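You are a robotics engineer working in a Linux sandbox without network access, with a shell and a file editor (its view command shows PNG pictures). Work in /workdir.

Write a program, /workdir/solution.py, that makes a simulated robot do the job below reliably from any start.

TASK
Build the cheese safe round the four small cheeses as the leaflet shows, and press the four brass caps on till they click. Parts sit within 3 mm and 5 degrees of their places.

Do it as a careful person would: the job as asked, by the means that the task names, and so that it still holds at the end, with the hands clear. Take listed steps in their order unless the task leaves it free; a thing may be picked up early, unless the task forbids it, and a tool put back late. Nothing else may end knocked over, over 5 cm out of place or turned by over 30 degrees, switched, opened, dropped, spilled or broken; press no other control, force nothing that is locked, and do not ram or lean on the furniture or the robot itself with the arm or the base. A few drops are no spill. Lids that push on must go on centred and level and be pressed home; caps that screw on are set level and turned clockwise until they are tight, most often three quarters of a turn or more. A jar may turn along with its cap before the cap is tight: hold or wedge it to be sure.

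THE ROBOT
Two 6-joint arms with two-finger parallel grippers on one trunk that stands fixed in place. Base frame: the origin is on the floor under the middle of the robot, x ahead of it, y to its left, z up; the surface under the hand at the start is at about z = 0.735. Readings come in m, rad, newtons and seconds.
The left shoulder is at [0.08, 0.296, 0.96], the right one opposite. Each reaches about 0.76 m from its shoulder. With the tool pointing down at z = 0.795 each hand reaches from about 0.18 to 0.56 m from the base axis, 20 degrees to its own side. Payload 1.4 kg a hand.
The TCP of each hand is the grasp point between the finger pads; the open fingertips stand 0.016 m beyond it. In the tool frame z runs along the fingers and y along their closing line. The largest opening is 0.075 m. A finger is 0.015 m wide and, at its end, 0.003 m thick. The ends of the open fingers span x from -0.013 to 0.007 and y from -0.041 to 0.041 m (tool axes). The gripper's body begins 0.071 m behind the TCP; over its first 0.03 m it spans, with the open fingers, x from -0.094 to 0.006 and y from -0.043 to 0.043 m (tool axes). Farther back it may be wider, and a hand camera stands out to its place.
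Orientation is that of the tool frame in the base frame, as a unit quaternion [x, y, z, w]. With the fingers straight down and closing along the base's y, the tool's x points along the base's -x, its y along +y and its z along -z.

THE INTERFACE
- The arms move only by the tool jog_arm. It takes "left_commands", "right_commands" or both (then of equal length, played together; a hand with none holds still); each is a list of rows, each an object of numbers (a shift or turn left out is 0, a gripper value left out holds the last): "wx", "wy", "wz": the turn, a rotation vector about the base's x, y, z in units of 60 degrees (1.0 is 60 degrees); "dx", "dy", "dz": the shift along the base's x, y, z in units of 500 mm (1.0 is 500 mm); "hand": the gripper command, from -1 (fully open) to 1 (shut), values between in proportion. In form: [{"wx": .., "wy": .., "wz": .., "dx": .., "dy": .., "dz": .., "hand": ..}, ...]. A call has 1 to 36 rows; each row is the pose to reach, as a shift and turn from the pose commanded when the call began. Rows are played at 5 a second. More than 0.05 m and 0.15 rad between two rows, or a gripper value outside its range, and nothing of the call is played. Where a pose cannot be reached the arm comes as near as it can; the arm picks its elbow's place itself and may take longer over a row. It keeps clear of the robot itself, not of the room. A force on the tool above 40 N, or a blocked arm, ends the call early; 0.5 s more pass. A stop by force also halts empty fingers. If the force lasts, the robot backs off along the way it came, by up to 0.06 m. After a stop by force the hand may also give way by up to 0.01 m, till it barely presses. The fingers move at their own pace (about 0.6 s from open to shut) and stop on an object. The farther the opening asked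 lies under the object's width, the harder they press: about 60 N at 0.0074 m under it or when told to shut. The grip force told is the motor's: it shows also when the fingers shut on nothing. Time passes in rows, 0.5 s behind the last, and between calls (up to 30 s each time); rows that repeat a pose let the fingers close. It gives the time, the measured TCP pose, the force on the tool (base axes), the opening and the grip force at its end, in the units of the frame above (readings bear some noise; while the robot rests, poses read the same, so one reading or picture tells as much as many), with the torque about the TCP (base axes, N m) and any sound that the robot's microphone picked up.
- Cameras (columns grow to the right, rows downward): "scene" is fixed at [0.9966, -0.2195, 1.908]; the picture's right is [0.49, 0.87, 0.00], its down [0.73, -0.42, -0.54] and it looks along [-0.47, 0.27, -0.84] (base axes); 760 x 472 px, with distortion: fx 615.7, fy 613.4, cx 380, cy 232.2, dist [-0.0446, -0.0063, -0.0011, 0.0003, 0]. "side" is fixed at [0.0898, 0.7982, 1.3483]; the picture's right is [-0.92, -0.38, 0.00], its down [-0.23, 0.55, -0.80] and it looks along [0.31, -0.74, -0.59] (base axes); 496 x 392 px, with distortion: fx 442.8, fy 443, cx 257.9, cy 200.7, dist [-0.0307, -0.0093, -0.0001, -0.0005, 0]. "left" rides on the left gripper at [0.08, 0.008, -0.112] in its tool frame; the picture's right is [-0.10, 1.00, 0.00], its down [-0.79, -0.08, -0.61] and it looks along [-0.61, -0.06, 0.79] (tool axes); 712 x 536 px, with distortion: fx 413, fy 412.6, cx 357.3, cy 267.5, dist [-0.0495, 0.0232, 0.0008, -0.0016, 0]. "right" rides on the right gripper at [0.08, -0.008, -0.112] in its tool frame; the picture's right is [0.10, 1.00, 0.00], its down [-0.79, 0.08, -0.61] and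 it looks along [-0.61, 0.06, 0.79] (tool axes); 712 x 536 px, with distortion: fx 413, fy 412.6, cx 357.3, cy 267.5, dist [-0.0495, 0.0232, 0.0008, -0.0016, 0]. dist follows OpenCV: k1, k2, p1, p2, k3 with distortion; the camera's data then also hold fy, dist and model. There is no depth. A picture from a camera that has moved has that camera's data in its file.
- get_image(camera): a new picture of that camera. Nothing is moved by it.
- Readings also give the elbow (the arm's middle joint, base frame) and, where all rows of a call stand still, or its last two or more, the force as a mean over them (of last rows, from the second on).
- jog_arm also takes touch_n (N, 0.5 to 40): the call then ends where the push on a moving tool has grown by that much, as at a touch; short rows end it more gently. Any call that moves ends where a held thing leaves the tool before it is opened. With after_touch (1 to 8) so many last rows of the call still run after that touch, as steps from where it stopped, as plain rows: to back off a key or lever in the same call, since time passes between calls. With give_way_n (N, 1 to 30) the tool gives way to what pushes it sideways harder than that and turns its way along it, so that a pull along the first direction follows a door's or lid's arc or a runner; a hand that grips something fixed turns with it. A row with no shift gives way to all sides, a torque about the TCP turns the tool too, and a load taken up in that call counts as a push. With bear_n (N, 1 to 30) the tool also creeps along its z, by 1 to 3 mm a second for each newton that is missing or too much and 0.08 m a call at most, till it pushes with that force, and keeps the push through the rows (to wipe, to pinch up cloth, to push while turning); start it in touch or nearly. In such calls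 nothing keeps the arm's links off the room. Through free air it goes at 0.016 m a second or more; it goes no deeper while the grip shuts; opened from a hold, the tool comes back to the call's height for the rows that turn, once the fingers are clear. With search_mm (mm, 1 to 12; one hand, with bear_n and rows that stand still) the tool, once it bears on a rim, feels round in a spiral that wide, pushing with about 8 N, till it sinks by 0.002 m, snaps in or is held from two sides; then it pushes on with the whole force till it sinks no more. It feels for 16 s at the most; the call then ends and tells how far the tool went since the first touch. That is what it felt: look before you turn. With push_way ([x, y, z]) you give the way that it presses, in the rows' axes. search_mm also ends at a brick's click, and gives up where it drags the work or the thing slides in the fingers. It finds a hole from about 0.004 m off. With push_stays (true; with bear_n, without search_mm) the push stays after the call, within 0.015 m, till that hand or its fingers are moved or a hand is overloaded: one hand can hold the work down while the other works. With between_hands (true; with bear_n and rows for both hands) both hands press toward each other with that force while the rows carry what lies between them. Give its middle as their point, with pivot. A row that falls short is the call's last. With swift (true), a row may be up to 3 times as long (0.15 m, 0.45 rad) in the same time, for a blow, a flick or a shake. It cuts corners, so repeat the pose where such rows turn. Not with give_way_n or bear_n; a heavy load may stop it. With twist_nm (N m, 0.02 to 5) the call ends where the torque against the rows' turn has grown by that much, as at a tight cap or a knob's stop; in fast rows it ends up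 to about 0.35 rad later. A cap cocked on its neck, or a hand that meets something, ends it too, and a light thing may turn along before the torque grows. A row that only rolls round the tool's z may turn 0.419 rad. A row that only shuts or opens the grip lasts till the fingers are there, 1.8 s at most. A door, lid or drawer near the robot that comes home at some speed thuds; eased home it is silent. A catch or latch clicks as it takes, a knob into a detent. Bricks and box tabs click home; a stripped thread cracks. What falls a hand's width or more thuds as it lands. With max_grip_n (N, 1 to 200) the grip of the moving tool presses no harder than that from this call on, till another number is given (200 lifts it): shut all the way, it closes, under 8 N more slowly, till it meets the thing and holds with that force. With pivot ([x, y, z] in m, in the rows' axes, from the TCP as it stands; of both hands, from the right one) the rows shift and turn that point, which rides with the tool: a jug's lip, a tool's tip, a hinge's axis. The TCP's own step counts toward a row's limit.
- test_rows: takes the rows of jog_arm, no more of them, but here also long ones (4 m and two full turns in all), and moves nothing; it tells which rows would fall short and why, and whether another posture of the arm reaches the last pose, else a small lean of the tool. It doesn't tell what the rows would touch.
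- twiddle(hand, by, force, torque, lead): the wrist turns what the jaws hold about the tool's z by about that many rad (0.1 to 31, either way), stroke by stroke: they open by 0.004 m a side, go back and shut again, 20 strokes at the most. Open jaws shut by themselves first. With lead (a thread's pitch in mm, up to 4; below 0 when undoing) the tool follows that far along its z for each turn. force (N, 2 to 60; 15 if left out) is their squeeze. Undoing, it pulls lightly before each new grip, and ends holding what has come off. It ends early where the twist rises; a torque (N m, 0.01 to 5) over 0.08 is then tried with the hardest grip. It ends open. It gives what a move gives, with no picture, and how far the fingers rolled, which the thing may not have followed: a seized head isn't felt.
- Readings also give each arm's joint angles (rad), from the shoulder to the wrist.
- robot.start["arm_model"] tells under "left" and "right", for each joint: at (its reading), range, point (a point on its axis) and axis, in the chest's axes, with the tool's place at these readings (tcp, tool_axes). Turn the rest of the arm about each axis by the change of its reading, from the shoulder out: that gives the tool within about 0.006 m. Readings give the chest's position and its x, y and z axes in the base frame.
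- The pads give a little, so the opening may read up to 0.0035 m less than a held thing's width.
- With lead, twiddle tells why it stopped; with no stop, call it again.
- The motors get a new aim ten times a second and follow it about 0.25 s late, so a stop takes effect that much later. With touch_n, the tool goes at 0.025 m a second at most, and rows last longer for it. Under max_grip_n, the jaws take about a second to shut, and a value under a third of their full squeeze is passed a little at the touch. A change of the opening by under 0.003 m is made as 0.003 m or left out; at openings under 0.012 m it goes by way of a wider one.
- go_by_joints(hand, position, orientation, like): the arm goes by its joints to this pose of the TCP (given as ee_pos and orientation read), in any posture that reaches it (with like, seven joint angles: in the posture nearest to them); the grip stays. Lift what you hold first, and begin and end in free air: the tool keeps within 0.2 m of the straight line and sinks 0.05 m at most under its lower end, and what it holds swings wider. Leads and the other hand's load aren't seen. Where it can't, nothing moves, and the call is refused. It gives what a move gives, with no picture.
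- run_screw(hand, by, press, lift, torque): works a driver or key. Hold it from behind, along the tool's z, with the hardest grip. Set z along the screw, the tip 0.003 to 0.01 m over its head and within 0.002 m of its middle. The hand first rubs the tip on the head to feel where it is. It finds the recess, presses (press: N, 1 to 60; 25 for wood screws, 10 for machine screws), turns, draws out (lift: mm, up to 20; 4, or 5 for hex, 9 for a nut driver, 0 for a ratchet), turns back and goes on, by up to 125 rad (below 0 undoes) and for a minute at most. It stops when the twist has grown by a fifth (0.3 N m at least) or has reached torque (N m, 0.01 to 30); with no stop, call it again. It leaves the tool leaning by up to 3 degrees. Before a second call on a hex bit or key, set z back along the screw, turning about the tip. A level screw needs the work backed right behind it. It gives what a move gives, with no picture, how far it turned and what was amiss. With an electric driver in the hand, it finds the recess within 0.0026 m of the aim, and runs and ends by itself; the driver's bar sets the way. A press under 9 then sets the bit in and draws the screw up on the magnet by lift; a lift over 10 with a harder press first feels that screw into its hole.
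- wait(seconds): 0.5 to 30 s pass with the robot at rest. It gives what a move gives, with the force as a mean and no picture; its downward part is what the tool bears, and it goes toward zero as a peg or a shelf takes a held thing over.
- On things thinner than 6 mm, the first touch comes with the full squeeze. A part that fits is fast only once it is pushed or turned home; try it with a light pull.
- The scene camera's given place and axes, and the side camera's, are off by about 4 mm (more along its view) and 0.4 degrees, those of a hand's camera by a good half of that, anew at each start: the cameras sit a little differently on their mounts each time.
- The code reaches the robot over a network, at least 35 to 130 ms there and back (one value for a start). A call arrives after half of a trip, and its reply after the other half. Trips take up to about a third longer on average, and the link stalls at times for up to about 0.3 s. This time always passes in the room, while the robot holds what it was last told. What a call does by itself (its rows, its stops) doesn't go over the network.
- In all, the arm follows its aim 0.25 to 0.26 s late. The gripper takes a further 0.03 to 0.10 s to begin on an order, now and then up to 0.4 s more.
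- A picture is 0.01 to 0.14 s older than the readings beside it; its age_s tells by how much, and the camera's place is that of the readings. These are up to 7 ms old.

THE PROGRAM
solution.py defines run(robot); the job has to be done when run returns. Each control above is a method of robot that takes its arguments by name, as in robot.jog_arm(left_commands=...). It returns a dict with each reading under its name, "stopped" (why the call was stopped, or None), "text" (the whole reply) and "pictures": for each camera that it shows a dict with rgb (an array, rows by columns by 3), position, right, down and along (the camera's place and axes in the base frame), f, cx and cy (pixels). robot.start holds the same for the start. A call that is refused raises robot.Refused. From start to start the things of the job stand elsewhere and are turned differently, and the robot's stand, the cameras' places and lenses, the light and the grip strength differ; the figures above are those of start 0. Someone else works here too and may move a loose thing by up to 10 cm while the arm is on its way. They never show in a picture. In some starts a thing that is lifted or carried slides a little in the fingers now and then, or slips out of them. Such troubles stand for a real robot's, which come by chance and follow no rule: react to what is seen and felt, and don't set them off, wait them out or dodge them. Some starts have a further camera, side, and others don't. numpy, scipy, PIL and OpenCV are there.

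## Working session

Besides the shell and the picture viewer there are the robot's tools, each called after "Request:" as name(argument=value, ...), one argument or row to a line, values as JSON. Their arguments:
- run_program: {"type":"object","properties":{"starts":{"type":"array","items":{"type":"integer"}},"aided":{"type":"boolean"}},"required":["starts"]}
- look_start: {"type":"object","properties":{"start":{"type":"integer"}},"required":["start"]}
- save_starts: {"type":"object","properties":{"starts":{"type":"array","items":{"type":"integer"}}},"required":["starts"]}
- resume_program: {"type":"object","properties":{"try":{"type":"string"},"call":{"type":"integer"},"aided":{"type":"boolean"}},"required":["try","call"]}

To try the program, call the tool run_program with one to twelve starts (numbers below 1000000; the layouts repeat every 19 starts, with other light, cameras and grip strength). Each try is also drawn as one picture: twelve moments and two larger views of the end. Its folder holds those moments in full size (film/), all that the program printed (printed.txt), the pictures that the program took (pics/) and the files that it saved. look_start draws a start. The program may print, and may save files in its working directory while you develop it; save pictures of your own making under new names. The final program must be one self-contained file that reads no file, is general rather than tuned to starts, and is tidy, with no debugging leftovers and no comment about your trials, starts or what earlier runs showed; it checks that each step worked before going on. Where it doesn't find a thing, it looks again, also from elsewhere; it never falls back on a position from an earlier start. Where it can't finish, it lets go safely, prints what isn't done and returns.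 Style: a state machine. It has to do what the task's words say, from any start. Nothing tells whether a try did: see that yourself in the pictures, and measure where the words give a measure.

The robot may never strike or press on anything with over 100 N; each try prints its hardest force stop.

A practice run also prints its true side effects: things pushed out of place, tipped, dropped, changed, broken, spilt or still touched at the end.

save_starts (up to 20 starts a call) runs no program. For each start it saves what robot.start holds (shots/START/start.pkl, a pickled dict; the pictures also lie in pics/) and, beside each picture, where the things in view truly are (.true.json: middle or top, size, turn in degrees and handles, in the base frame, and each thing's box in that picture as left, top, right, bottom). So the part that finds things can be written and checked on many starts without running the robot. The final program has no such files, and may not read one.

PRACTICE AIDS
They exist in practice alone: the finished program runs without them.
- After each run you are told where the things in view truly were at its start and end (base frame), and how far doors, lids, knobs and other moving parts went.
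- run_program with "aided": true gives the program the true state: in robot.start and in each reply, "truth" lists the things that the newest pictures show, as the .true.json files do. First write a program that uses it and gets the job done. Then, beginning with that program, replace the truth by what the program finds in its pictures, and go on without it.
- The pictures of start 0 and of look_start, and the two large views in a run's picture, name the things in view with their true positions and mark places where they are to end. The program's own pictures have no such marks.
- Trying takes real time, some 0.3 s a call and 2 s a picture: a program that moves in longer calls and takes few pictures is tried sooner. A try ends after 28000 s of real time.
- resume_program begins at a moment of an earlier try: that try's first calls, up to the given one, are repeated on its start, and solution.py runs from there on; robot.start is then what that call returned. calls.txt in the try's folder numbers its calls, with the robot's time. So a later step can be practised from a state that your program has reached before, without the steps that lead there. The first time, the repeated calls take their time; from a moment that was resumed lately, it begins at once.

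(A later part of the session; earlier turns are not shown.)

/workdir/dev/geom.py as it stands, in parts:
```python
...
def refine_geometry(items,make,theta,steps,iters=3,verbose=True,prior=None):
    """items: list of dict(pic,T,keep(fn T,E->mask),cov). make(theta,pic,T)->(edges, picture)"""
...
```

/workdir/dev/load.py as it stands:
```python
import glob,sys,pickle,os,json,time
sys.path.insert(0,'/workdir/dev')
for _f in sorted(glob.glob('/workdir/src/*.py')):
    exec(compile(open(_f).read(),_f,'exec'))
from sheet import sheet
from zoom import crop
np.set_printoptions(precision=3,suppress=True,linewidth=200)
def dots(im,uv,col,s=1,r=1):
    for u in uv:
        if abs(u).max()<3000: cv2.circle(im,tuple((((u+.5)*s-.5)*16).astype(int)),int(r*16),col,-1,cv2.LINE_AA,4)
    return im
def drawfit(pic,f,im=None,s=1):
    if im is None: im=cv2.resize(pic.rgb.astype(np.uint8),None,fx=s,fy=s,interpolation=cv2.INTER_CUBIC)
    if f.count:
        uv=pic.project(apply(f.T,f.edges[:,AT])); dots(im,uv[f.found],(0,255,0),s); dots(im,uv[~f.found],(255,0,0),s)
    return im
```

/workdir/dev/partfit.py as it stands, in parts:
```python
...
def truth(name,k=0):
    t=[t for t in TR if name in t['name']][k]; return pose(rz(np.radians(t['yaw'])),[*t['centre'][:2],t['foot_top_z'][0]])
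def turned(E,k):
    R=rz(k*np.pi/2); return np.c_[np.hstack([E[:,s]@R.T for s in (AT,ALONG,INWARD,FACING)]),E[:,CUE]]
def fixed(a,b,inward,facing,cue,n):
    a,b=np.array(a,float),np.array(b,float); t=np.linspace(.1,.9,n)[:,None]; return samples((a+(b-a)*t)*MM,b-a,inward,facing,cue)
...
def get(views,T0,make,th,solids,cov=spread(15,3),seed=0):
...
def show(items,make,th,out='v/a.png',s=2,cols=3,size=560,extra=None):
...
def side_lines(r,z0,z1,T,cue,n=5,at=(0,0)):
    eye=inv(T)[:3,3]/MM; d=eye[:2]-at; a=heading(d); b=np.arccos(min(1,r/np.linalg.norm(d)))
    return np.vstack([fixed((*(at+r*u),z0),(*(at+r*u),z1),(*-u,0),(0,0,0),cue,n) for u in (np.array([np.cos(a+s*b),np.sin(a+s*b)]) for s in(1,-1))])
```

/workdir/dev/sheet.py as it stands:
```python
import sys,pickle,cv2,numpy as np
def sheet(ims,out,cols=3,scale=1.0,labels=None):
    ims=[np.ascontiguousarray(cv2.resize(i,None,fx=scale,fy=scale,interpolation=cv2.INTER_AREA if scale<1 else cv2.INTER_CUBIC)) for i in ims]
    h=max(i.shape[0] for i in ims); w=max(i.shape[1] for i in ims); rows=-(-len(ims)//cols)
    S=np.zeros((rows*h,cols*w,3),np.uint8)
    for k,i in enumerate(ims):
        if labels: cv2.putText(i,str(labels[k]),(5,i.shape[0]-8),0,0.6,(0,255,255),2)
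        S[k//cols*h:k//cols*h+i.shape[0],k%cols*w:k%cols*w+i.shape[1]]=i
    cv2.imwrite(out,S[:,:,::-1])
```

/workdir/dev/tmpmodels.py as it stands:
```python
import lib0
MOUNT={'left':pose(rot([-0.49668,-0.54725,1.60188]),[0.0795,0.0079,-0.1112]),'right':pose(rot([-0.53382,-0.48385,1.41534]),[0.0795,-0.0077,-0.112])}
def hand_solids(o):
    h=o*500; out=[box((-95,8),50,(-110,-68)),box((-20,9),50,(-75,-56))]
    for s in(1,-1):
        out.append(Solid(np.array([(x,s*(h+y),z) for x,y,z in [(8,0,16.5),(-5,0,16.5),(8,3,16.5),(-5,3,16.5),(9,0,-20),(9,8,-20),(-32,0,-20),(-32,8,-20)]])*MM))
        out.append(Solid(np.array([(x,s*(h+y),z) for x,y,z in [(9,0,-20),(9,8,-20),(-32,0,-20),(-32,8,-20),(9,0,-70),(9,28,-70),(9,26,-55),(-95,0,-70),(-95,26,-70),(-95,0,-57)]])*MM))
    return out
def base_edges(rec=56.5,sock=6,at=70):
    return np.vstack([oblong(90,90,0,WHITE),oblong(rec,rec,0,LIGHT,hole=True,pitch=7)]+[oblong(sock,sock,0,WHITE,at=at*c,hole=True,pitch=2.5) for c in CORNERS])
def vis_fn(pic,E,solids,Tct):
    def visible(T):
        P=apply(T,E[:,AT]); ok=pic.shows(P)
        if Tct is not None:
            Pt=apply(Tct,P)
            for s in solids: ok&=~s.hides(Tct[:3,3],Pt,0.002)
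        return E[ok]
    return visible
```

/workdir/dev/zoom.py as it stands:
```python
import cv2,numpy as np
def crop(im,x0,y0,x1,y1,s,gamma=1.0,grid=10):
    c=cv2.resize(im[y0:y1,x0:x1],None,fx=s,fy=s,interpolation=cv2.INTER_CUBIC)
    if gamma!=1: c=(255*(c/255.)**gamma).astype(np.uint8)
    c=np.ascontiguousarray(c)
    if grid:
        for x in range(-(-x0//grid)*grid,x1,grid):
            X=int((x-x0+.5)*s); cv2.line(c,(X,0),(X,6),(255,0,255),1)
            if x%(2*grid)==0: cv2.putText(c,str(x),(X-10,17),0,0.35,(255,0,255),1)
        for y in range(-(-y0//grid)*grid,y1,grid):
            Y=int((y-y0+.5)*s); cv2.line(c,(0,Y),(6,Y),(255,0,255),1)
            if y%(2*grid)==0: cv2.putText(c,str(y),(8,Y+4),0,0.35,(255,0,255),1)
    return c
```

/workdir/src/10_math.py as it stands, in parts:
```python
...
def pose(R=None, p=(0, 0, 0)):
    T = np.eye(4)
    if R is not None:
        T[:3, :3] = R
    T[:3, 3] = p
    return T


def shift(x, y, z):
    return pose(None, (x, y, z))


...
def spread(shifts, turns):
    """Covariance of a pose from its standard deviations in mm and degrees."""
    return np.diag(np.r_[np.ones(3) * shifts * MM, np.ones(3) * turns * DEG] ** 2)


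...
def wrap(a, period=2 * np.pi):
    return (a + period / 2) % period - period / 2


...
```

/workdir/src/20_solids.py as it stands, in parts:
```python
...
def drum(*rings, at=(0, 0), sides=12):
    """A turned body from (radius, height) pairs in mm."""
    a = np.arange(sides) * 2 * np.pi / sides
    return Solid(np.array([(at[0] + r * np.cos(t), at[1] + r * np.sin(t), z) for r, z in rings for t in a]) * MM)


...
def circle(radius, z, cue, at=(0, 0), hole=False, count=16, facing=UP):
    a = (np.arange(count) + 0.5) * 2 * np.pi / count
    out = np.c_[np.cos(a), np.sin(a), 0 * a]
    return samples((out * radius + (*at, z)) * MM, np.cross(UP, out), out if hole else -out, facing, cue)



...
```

View /workdir/v/a.png

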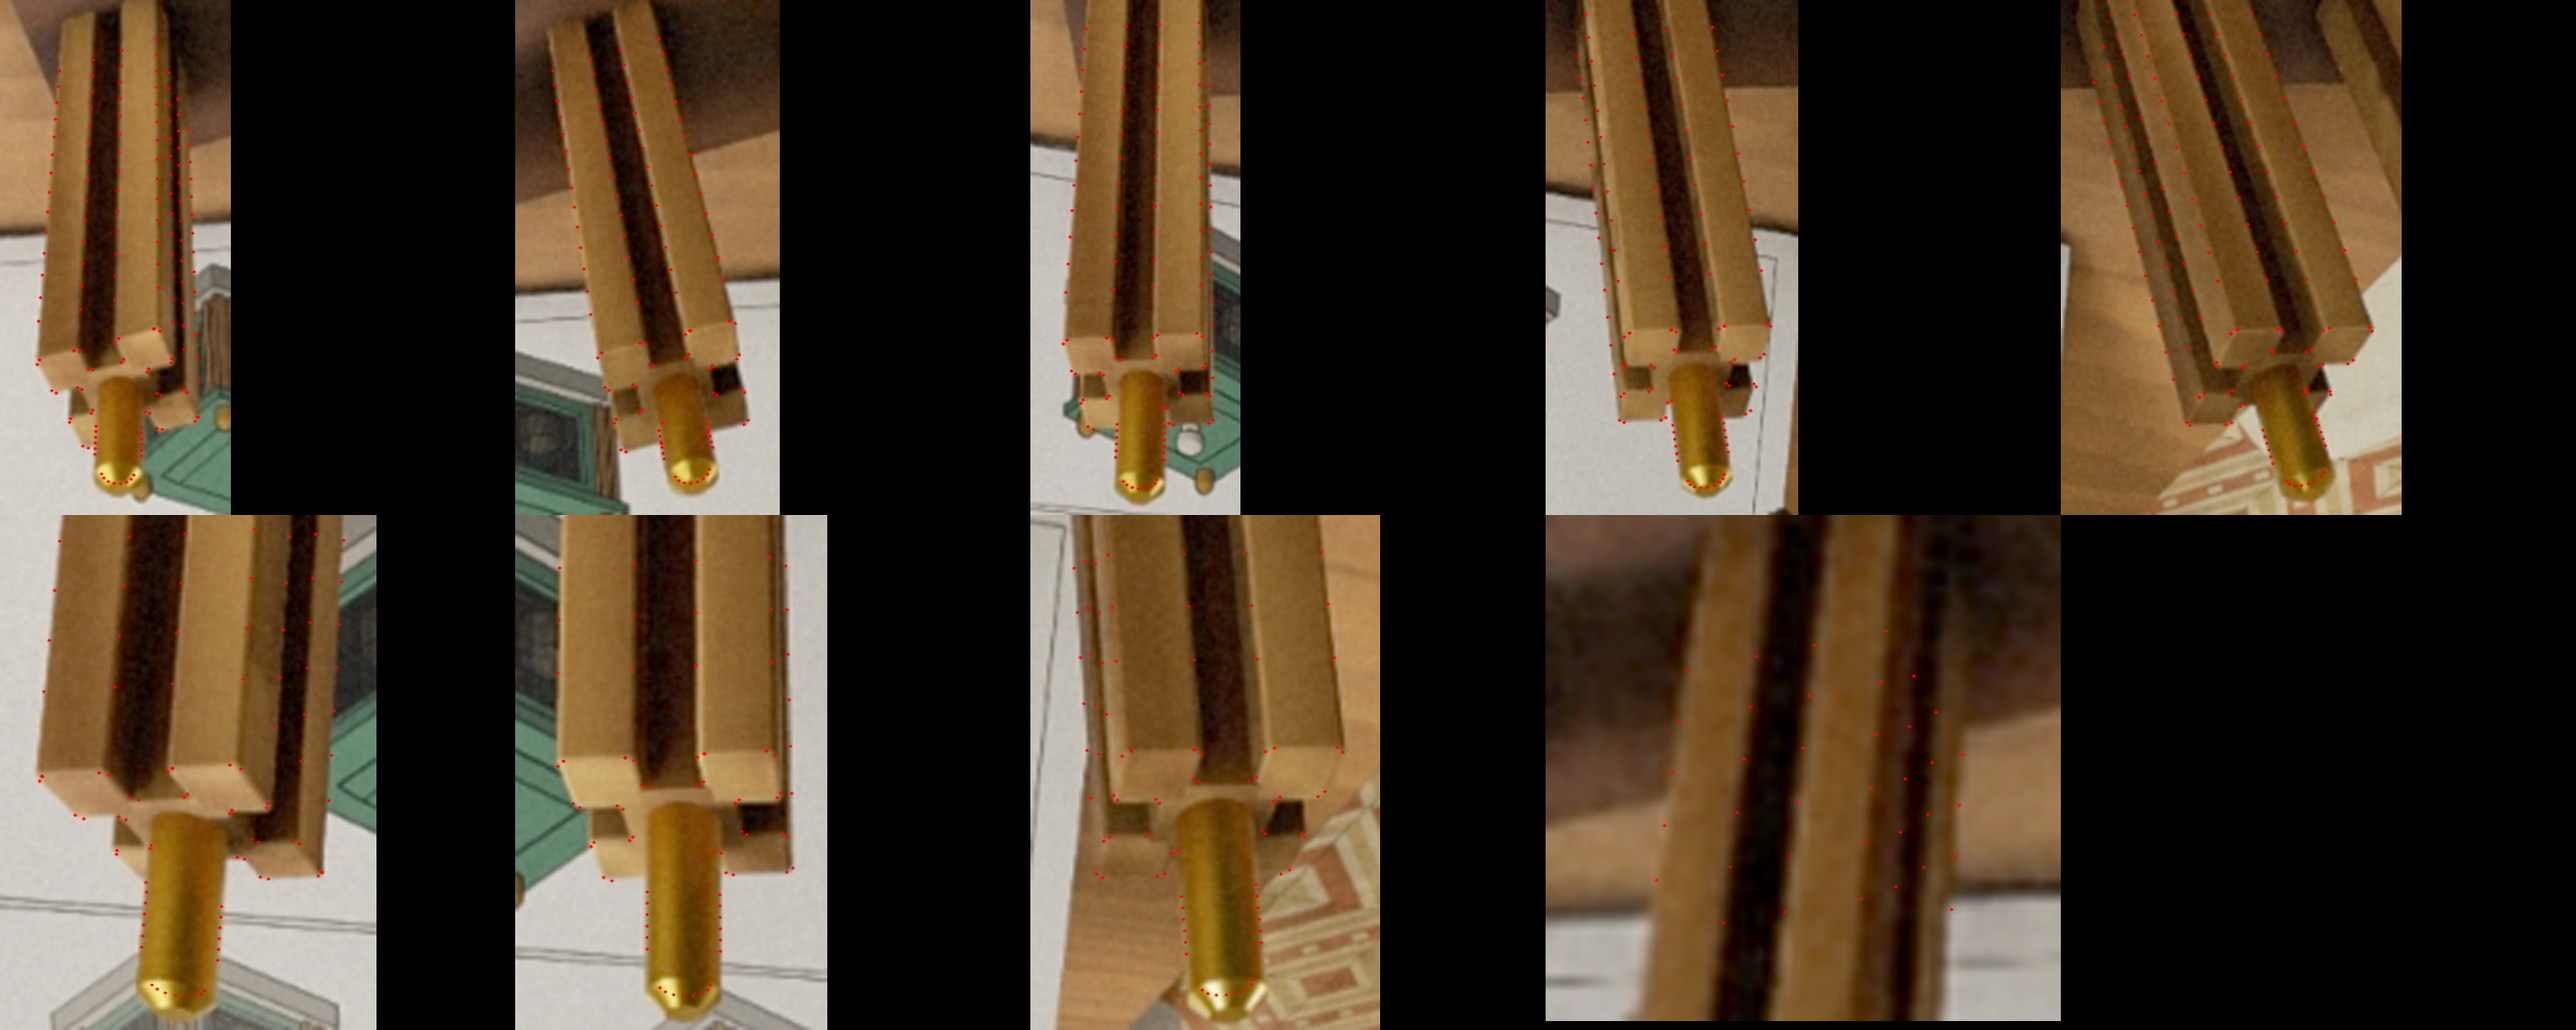

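View /workdir/v/b.png

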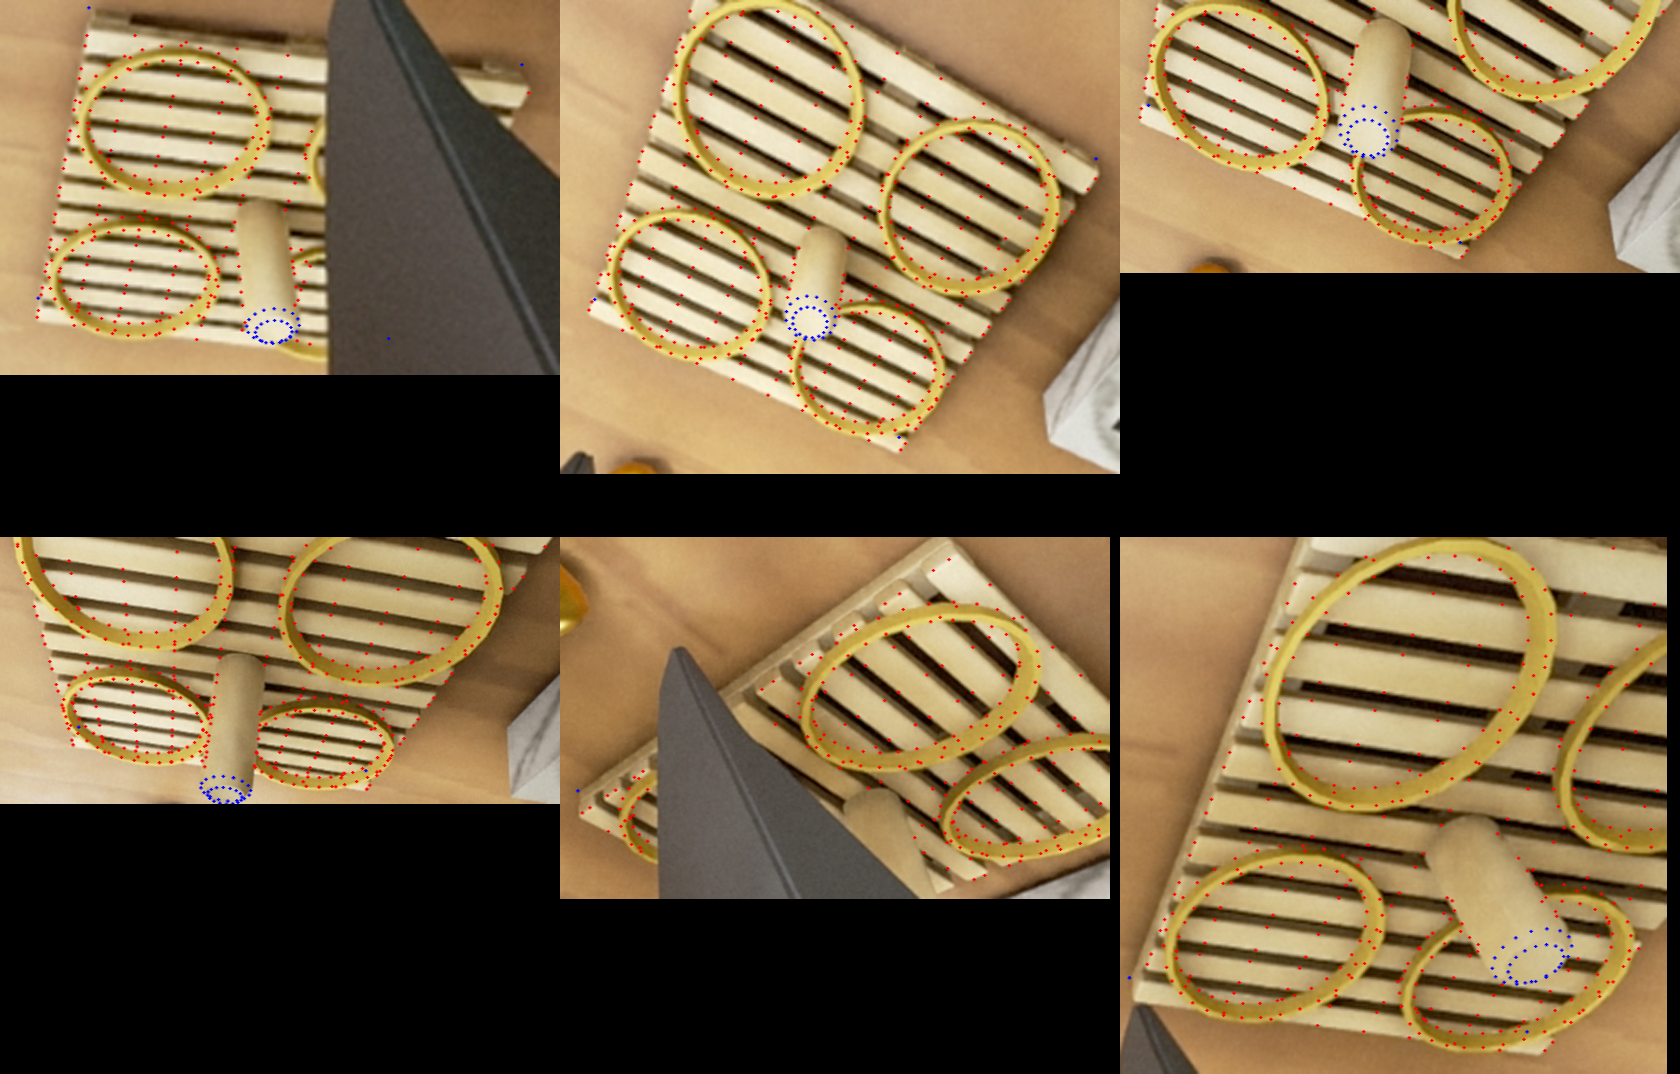

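```bash
cd /workdir; cat > dev/t.py <<'E'
exec(open('/workdir/dev/partfit.py').read())
def post(t,pic,T):
    E=[];g=t['g'];top=t['top']
    for s in(1,-1):
        E+=[fixed((11,s*g,25),(11,s*g,top),(0,s,0),(1,0,0),LIGHT,14),fixed((11,s*g,top),(11,s*11,top),(0,0,-1),(1,0,0),ANY,2),fixed((11,s*g,top),(11,s*11,top),(-1,0,0),(0,0,1),ANY,2),
            fixed((11,s*g,top),(t['d'],s*g,top),(0,s,0),UP,LIGHT,2)]
    E+=[fixed((11,11,25),(11,11,top),(-1,-1,0),(0,0,0),ANY,14),fixed((t['d'],-g,top),(t['d'],g,top),(-1,0,0),UP,LIGHT,2)]
    E=np.vstack([turned(np.vstack(E),k) for k in range(4)])
    eye=inv(T)[:3,3]; tip=circle(t['tr'],148,BRASS); far=((eye-tip[:,AT])*tip[:,INWARD]).sum(1)>0
    tip[~far,FACING]=(0,0,-1)
    return np.vstack([E,side_lines(t['pr'],top+8,145,T,BRASS,6),tip]),pic
th=dict(g=3.2,top=126,d=5.5,pr=3.9,tr=2)
PS=[box((3.3*a,11*a),(3.3*b,11*b),(10,126)) for a,b in CORNERS]+[box(5.5,5.5,(0,126)),drum((3.5,126),(3.5,146))]
views=[('L',i,truth('post',k)) for i,k in((10,3),(10,2),(11,3),(11,2),(12,3),(12,2),(12,1))]
it=get(views,None,post,th,PS)
th=refine_geometry(it,post,th,{},iters=5,prior=dict(tr=.01))
def panel(t,pic,T):
    E=[];a,b,h=t['a'],t['b'],109
    for s in(1,-1):
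        E+=[fixed((-a,s*b,h),(a,s*b,h),(0,-s,0),UP,LIGHT,14),fixed((s*a,-b,h),(s*a,-3,h),(-s,0,0),UP,LIGHT,2),fixed((s*a,b,h),(s*a,3,h),(-s,0,0),UP,LIGHT,2),
            fixed((s*63.5,-1.5,t['tz']),(s*63.5,1.5,t['tz']),(-s,0,0),UP,ANY,2),
            fixed((-t['wi'],s*b,t['wt']),(t['wi'],s*b,t['wt']),UP,(0,s,0),GREEN,10)]
        for u in(1,-1):
            E+=[fixed((s*63.5,u*t['g'],20),(s*63.5,u*t['g'],100),(0,-u,0),(s,0,0),ANY,10),fixed((s*63.5,u*t['g'],20),(s*63.5,u*t['g'],100),(-s,0,0),(0,u,0),ANY,10),fixed((s*a,u*b,20),(s*a,u*b,105),(-s,0,0),(0,u,0),ANY,10),
                fixed((s*t['wi'],u*b,25),(s*t['wi'],u*b,t['wt']),(s,0,0),(0,u,0),ANY,8)]
    return np.vstack(E),pic
th=dict(a=58.5,b=6,g=2.4,wi=46,wt=97,tz=108)
views=[('L',i,truth('panel',k)) for i,k in((13,3),(15,0),(15,1),(14,1),(16,1),(16,2),(16,3),(18,0),(17,2))]
it=get(views,None,panel,th,[box(58.5,6,(0,109))])
th=refine_geometry(it,panel,th,{},iters=5)
show(it[1:7],panel,th,'v/a.png',cols=3,size=520)
E
python dev/t.py
```

```text
L 10 162 0.92 | L 10 118 0.87 | L 11 123 0.86 | L 11 118 0.84 | L 12 97 0.74 | L 12 78 0.82 | L 12 89 0.71 | 
g=3.20(0.02) top=125.10(0.08) d=6.07(0.06) pr=3.89(0.03) tr=2.00(0.01) rms 0.332
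L 13 106 0.91 | L 15 106 0.87 | L 15 77 0.83 | L 14 106 0.8 | L 16 60 0.72 | L 16 60 0.73 | L 16 80 0.95 | L 18 0 0.0 | L 17 51 0.73 | 
a=58.25(0.05) b=5.89(0.03) g=2.55(0.05) wi=47.12(0.07) wt=95.93(0.19) tz=107.73(0.18) rms 0.245
```

View /workdir/v/a.png

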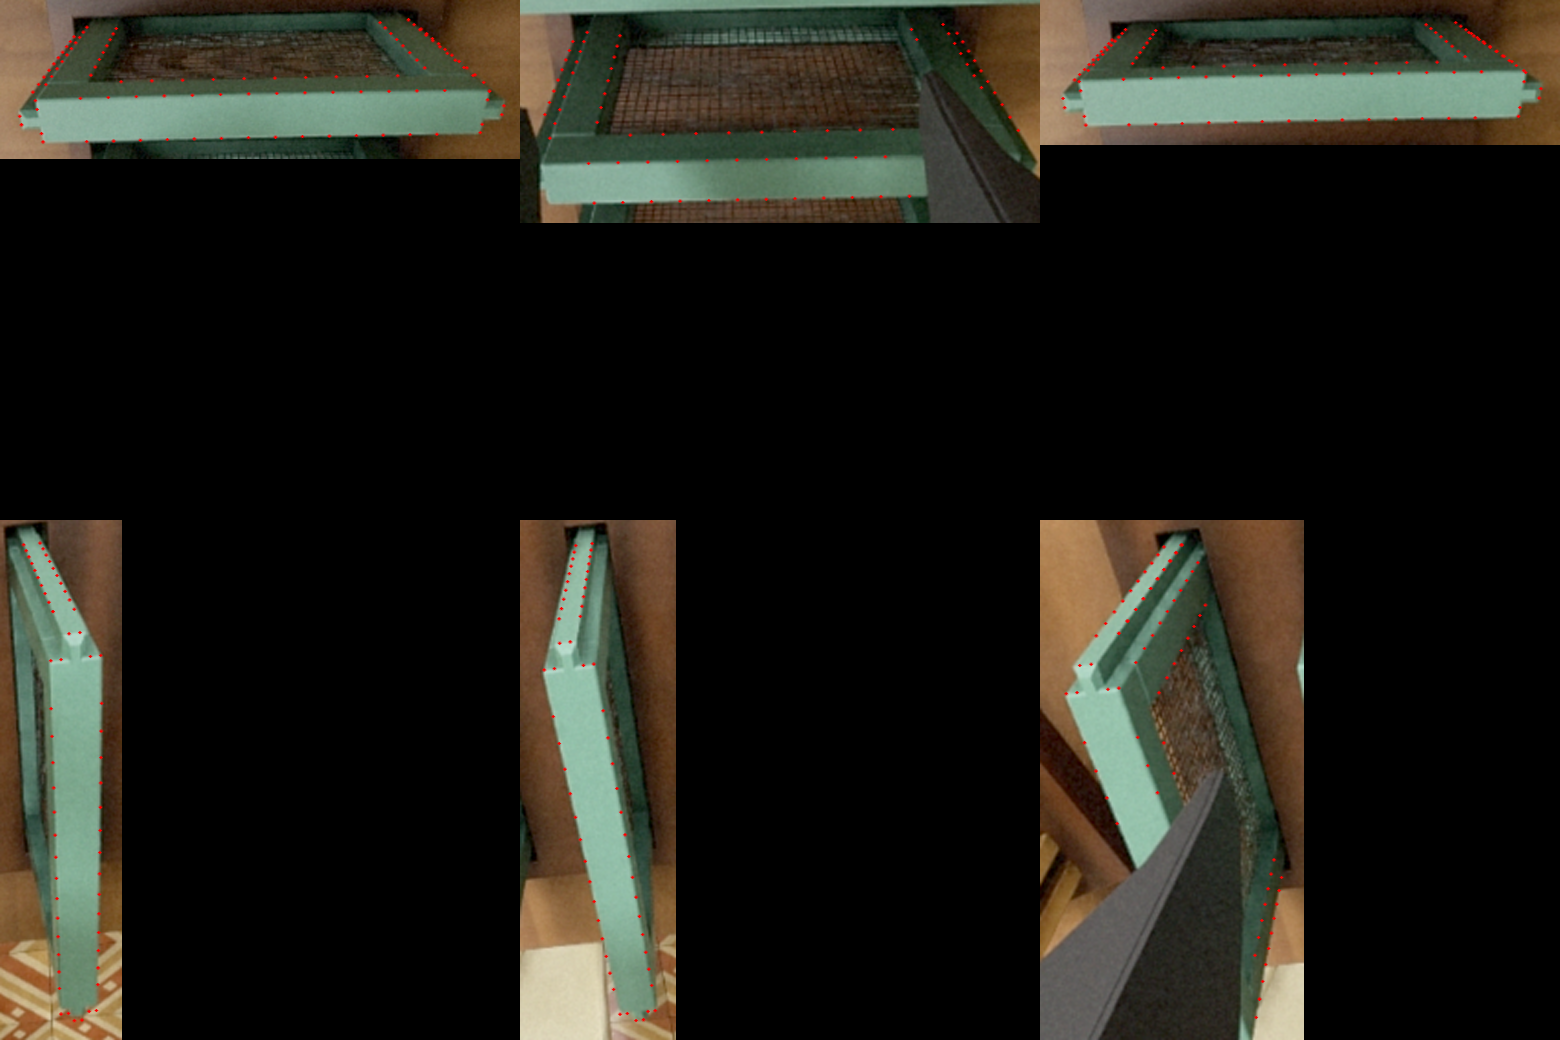

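```bash
cd /workdir; cat > dev/t.py <<'E'
exec(open('/workdir/dev/partfit.py').read())
def cheese(t,pic,T):
    eye=inv(T)[:3,3]; s=drum((t['r0'],0),(t['r1'],6),(t['r1'],20),(t['r0'],26),sides=24)
    top=circle(t['r0'],26,LIGHT,count=24); top[((eye-top[:,AT])*top[:,INWARD]).sum(1)>0,FACING]=(0,0,-1)
    return np.vstack([rim(s,eye,WHITE,100),top]),pic
th=dict(r0=18,r1=20)
views=[('L',i,truth('cheese',k)) for i,k in((19,2),(19,3),(20,2),(20,3),(0,2),(0,3),(1,2))]+[('R',2,truth('cheese',3))]
it=get(views,None,cheese,th,[])
for I in it: I['cov']=spread((30,30,30),(2,2,.01))
th=refine_geometry(it,cheese,th,{},iters=5)
show(it,cheese,th,'v/a.png',cols=4,size=400)
def cap(t,pic,T):
    eye=inv(T)[:3,3]; s=drum((9,0),(9,t['h']),(t['r1'],20),(t['r2'],24),sides=24)
    return np.vstack([rim(s,eye,BRASS,100),circle(t['b'],0,LIGHT,hole=True,facing=-UP)]),pic
th=dict(h=15,r1=6,r2=1,b=4.5)
for yaw in(120,-60,30,-150):
    T0=pose(rz(np.radians(yaw))@ry(np.pi/2),(0.529,-0.157,0.744))@shift(0,0,-.012)
    it=get([('R',i) for i in(1,4,6,7,8,9,10)],T0,cap,th,[])
    if yaw==120 or np.mean([I['f'].share for I in it])>best[0]: best=(np.mean([I['f'].share for I in it]),it,yaw)
it=best[1]; print(best[2])
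for I in it: I['cov']=spread((30,30,30),(4,4,.01))
th=refine_geometry(it,cap,th,{},iters=5)
show(it,cap,th,'v/b.png',cols=4,size=400)
E
python dev/t.py
```

```text
L 19 34 0.71 | L 19 35 0.57 | L 20 34 0.68 | L 20 35 0.57 | L 0 0 0.0 | L 0 0 0.0 | L 1 0 0.0 | R 2 32 0.59 | 
r0=19.59(0.17) r1=21.40(0.19) rms 0.353
R 1 24 0.79 | R 4 24 0.88 | R 6 24 0.71 | R 7 24 0.79 | R 8 24 0.88 | R 9 24 0.67 | R 10 40 0.7 | 
R 1 40 0.55 | R 4 40 0.48 | R 6 40 0.38 | R 7 40 0.38 | R 8 24 0.54 | R 9 40 0.32 | R 10 24 0.62 | 
R 1 40 0.38 | R 4 40 0.38 | R 6 40 0.3 | R 7 40 0.28 | R 8 40 0.4 | R 9 24 0.25 | R 10 34 0.29 | 
R 1 24 0.42 | R 4 20 0.45 | R 6 24 0.29 | R 7 24 0.33 | R 8 24 0.42 | R 9 24 0.29 | R 10 24 0.38 | 
120
h=15.36(0.24) r1=6.27(0.01) r2=1.85(0.13) b=4.06(0.09) rms 0.347
```

View /workdir/v/a.png

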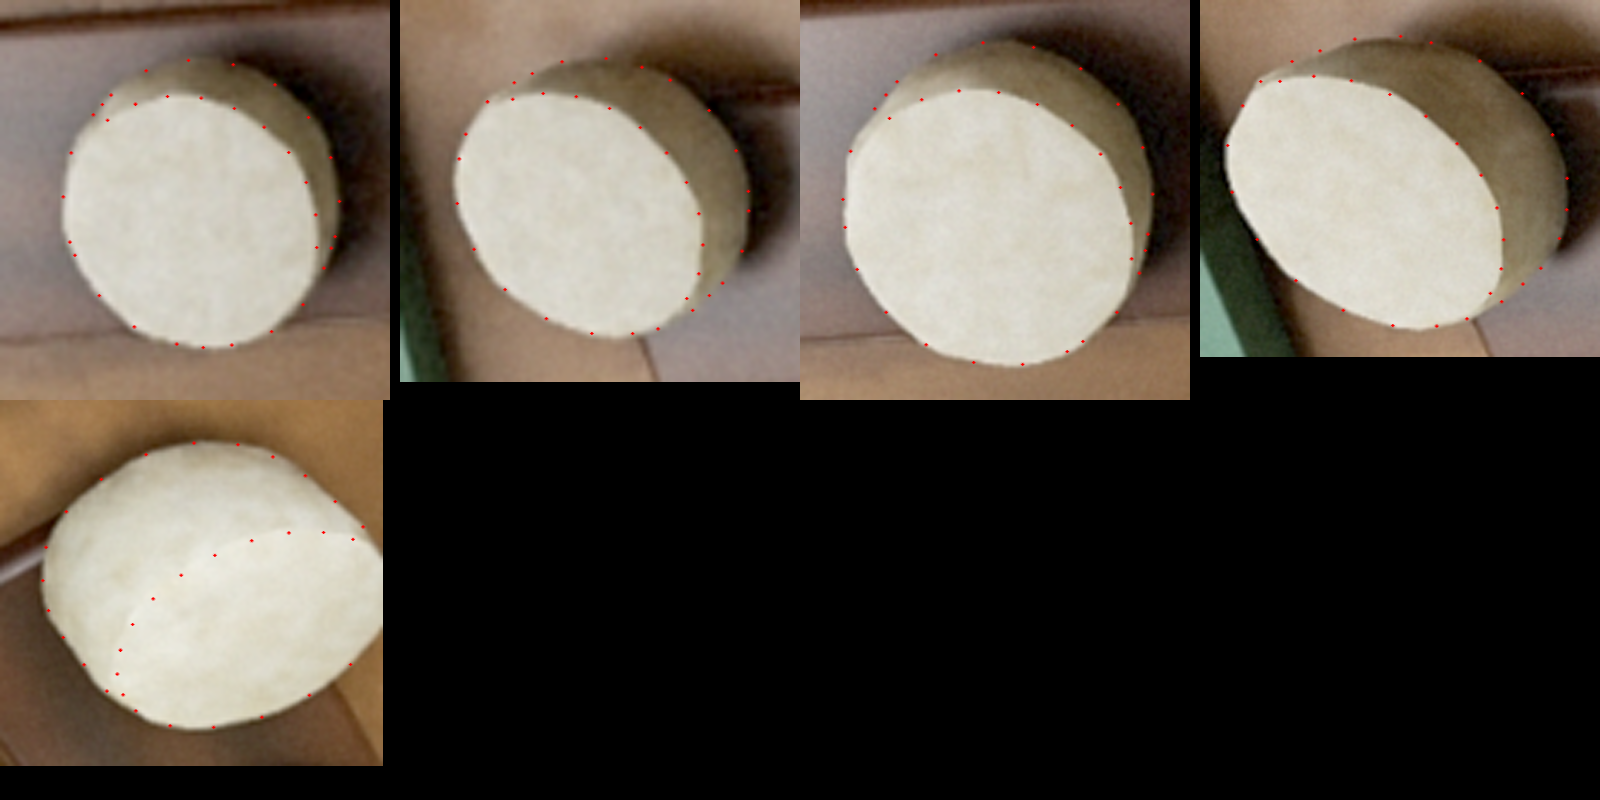

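View /workdir/v/b.png

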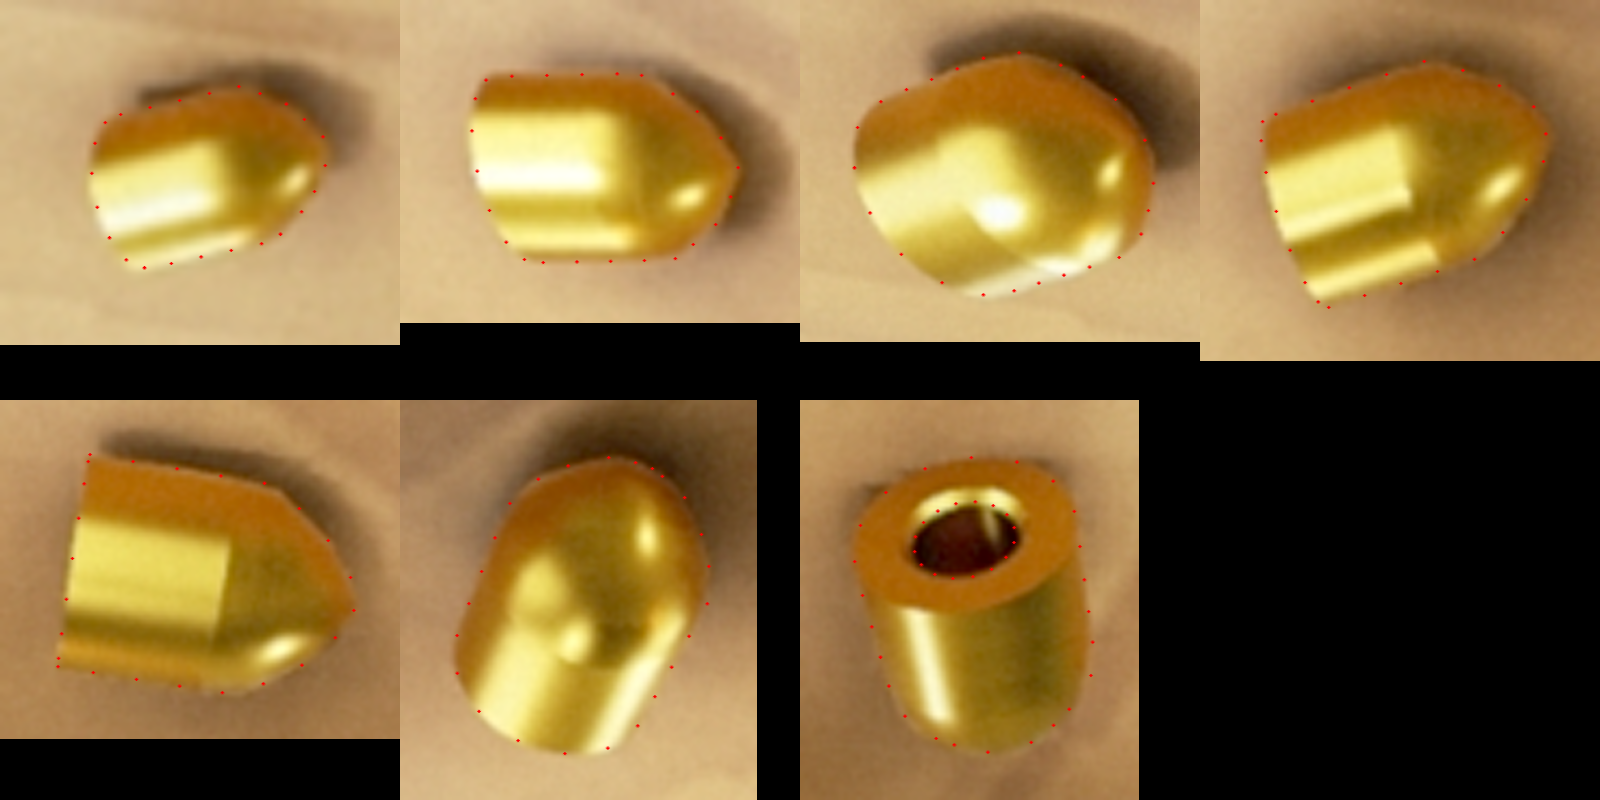

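Request:
save_starts(
  starts=[19,20,21,22,23,24,25,26,27,28,29,30,31,32,33,34,35,36,37],
)

```text
shots/19: start.pkl, pics/000_scene.true.json, pics/000_right.true.json, pics/000_left.true.json, pics/000_side.true.json
shots/20: start.pkl, pics/000_scene.true.json, pics/000_right.true.json, pics/000_left.true.json, pics/000_side.true.json
shots/21: start.pkl, pics/000_scene.true.json, pics/000_right.true.json, pics/000_left.true.json, pics/000_side.true.json
shots/22: start.pkl, pics/000_scene.true.json, pics/000_right.true.json, pics/000_left.true.json, pics/000_side.true.json
shots/23: start.pkl, pics/000_scene.true.json, pics/000_right.true.json, pics/000_left.true.json, pics/000_side.true.json
shots/24: start.pkl, pics/000_scene.true.json, pics/000_right.true.json, pics/000_left.true.json, pics/000_side.true.json
shots/25: start.pkl, pics/000_scene.true.json, pics/000_right.true.json, pics/000_left.true.json, pics/000_side.true.json
shots/26: start.pkl, pics/000_scene.true.json, pics/000_right.true.json, pics/000_left.true.json, pics/000_side.true.json
shots/27: start.pkl, pics/000_scene.true.json, pics/000_right.true.json, pics/000_left.true.json, pics/000_side.true.json
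shots/28: start.pkl, pics/000_scene.true.json, pics/000_right.true.json, pics/000_left.true.json, pics/000_side.true.json
shots/29: start.pkl, pics/000_scene.true.json, pics/000_right.true.json, pics/000_left.true.json, pics/000_side.true.json
shots/30: start.pkl, pics/000_scene.true.json, pics/000_right.true.json, pics/000_left.true.json, pics/000_side.true.json
shots/31: start.pkl, pics/000_scene.true.json, pics/000_right.true.json, pics/000_left.true.json, pics/000_side.true.json
shots/32: start.pkl, pics/000_scene.true.json, pics/000_right.true.json, pics/000_left.true.json, pics/000_side.true.json
shots/33: start.pkl, pics/000_scene.true.json, pics/000_right.true.json, pics/000_left.true.json, pics/000_side.true.json
shots/34: start.pkl, pics/000_scene.true.json, pics/000_right.true.json, pics/000_left.true.json, pics/000_side.true.json
shots/35: start.pkl, pics/000_scene.true.json, pics/000_right.true.json, pics/000_left.true.json, pics/000_side.true.json
shots/36: start.pkl, pics/000_scene.true.json, pics/000_right.true.json, pics/000_left.true.json, pics/000_side.true.json
shots/37: start.pkl, pics/000_scene.true.json, pics/000_right.true.json, pics/000_left.true.json, pics/000_side.true.json
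```

```bash
cd /workdir; cat > dev/t.py <<'E'
exec(open('/workdir/dev/load.py').read())
def things(s):
    out=[]
    for f in sorted(glob.glob(f'shots/{s}/pics/*.true.json')):
        for t in json.load(open(f))['things']:
            if not any(t['name']==u['name'] and t['centre']==u['centre'] for u in out): out.append(t)
    return out
for s in range(19):
  for k in (s,s+19):
    T=things(k); st=pickle.load(open(f'shots/{k}/start.pkl','rb'))
    g=lambda n:[t for t in T if n in t['name']]
    f=lambda t:'(%.3f %.3f %d)'%(*t['centre'][:2],np.degrees(wrap(np.radians(t['yaw']),np.pi/2)))
    m=lambda n:'(%.2f %.2f)'%tuple(np.mean([t['centre'][:2] for t in g(n)],0))
    print(k,'base',f(g('base')[0]),g('base')[0]['foot_top_z'][0],'posts',m('post'),'pan',m('panel'),'ch',m('cheese'),'rack',m('rack'),'roof',m('roof'),len(g('cap')),list(st['pictures'])[-1][:2],len(st['pictures']))
E
python dev/t.py
```

```text
0 base (0.436 0.126 3) 0.735 posts (0.54 0.36) pan (0.36 0.39) ch (0.27 0.14) rack (0.52 -0.05) roof (0.34 -0.12) 1 si 4
19 base (0.436 0.126 3) 0.735 posts (0.54 0.36) pan (0.36 0.39) ch (0.27 0.14) rack (0.52 -0.05) roof (0.34 -0.12) 1 si 4
1 base (0.435 0.042 -1) 0.735 posts (0.52 0.26) pan (0.37 0.28) ch (0.27 0.05) rack (0.51 -0.15) roof (0.33 -0.20) 1 si 4
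20 base (0.435 0.042 -1) 0.735 posts (0.52 0.26) pan (0.37 0.28) ch (0.27 0.05) rack (0.51 -0.15) roof (0.33 -0.20) 1 si 4
2 base (0.481 0.113 5) 0.735 posts (0.58 0.34) pan (0.43 0.34) ch (0.39 0.10) rack (0.58 -0.07) roof (0.40 -0.25) 1 si 4
21 base (0.481 0.113 5) 0.735 posts (0.58 0.34) pan (0.43 0.34) ch (0.39 0.10) rack (0.58 -0.07) roof (0.40 -0.25) 1 si 4
3 base (0.482 0.047 0) 0.735 posts (0.61 0.27) pan (0.41 0.29) ch (0.36 0.10) rack (0.57 -0.14) roof (0.41 -0.31) 1 si 4
22 base (0.482 0.047 0) 0.735 posts (0.61 0.27) pan (0.41 0.29) ch (0.36 0.10) rack (0.57 -0.14) roof (0.41 -0.31) 1 si 4
4 base (0.457 0.133 -4) 0.735 posts (0.55 0.35) pan (0.36 0.39) ch (0.32 0.16) rack (0.52 -0.05) roof (0.33 -0.11) 1 si 4
23 base (0.457 0.133 -4) 0.735 posts (0.55 0.35) pan (0.36 0.39) ch (0.32 0.16) rack (0.52 -0.05) roof (0.33 -0.11) 1 si 4
5 base (0.496 0.057 -21) 0.735 posts (0.57 0.29) pan (0.41 0.29) ch (0.31 0.06) rack (0.57 -0.14) roof (0.40 -0.23) 1 si 4
24 base (0.496 0.057 -21) 0.735 posts (0.57 0.29) pan (0.41 0.29) ch (0.31 0.06) rack (0.57 -0.14) roof (0.40 -0.23) 1 si 4
6 base (0.486 0.067 -1) 0.735 posts (0.55 0.28) pan (0.40 0.27) ch (0.43 0.01) rack (0.58 -0.17) roof (0.38 -0.26) 1 si 4
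25 base (0.486 0.067 -1) 0.735 posts (0.55 0.28) pan (0.40 0.27) ch (0.43 0.01) rack (0.58 -0.17) roof (0.38 -0.26) 1 si 4
7 base (0.484 0.112 2) 0.735 posts (0.60 0.33) pan (0.41 0.33) ch (0.35 0.07) rack (0.59 -0.09) roof (0.40 -0.23) 1 si 4
26 base (0.484 0.112 2) 0.735 posts (0.60 0.33) pan (0.41 0.33) ch (0.35 0.07) rack (0.59 -0.09) roof (0.40 -0.23) 1 si 4
8 base (0.497 0.056 4) 0.735 posts (0.57 0.27) pan (0.39 0.29) ch (0.34 0.05) rack (0.59 -0.17) roof (0.40 -0.27) 1 si 4
27 base (0.497 0.056 4) 0.735 posts (0.57 0.27) pan (0.39 0.29) ch (0.34 0.05) rack (0.59 -0.17) roof (0.40 -0.27) 1 si 4
9 base (0.487 0.122 1) 0.735 posts (0.57 0.34) pan (0.43 0.32) ch (0.33 0.09) rack (0.59 -0.06) roof (0.41 -0.17) 1 si 4
28 base (0.487 0.122 1) 0.735 posts (0.57 0.34) pan (0.43 0.32) ch (0.33 0.09) rack (0.59 -0.06) roof (0.41 -0.17) 1 si 4
10 base (0.432 0.037 -5) 0.735 posts (0.53 0.28) pan (0.36 0.29) ch (0.30 0.05) rack (0.51 -0.17) roof (0.35 -0.19) 1 si 4
29 base (0.432 0.037 -5) 0.735 posts (0.53 0.28) pan (0.36 0.29) ch (0.30 0.05) rack (0.51 -0.17) roof (0.35 -0.19) 1 si 4
11 base (0.482 0.097 0) 0.735 posts (0.61 0.31) pan (0.41 0.34) ch (0.32 0.10) rack (0.56 -0.10) roof (0.39 -0.19) 1 si 4
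30 base (0.482 0.097 0) 0.735 posts (0.61 0.31) pan (0.41 0.34) ch (0.32 0.10) rack (0.56 -0.10) roof (0.39 -0.19) 1 si 4
12 base (0.436 0.056 1) 0.735 posts (0.54 0.28) pan (0.35 0.28) ch (0.30 -0.03) rack (0.54 -0.14) roof (0.32 -0.26) 1 si 4
31 base (0.436 0.056 1) 0.735 posts (0.54 0.28) pan (0.35 0.28) ch (0.30 -0.03) rack (0.54 -0.14) roof (0.32 -0.26) 1 si 4
13 base (0.548 0.055 -15) 0.735 posts (0.63 0.28) pan (0.45 0.27) ch (0.37 0.04) rack (0.62 -0.15) roof (0.45 -0.20) 1 si 4
32 base (0.548 0.055 -15) 0.735 posts (0.63 0.28) pan (0.45 0.27) ch (0.37 0.04) rack (0.62 -0.15) roof (0.45 -0.20) 1 si 4
14 base (0.420 0.149 -3) 0.735 posts (0.55 0.38) pan (0.36 0.39) ch (0.33 0.07) rack (0.58 -0.20) roof (0.33 -0.18) 1 si 4
33 base (0.420 0.149 -3) 0.735 posts (0.55 0.38) pan (0.36 0.39) ch (0.33 0.07) rack (0.58 -0.20) roof (0.33 -0.18) 1 si 4
15 base (0.524 0.069 0) 0.735 posts (0.62 0.28) pan (0.46 0.28) ch (0.46 0.02) rack (0.66 -0.16) roof (0.42 -0.23) 1 si 4
34 base (0.524 0.069 0) 0.735 posts (0.62 0.28) pan (0.46 0.28) ch (0.46 0.02) rack (0.66 -0.16) roof (0.42 -0.23) 1 si 4
16 base (0.516 -0.070 -20) 0.735 posts (0.61 0.18) pan (0.43 0.24) ch (0.36 -0.04) rack (0.77 -0.31) roof (0.38 -0.36) 1 si 4
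35 base (0.516 -0.070 -20) 0.735 posts (0.61 0.18) pan (0.43 0.24) ch (0.36 -0.04) rack (0.77 -0.31) roof (0.38 -0.36) 1 si 4
17 base (0.439 0.068 -1) 0.735 posts (0.55 0.28) pan (0.35 0.29) ch (0.37 0.01) rack (0.50 -0.11) roof (0.33 -0.29) 1 si 4
36 base (0.439 0.068 -1) 0.735 posts (0.55 0.28) pan (0.35 0.29) ch (0.37 0.01) rack (0.50 -0.11) roof (0.33 -0.29) 1 si 4
18 base (0.484 0.037 3) 0.735 posts (0.61 0.27) pan (0.40 0.28) ch (0.36 0.03) rack (0.57 -0.14) roof (0.39 -0.28) 1 si 4
37 base (0.484 0.037 3) 0.735 posts (0.61 0.27) pan (0.40 0.28) ch (0.36 0.03) rack (0.57 -0.14) roof (0.39 -0.28) 1 si 4
```

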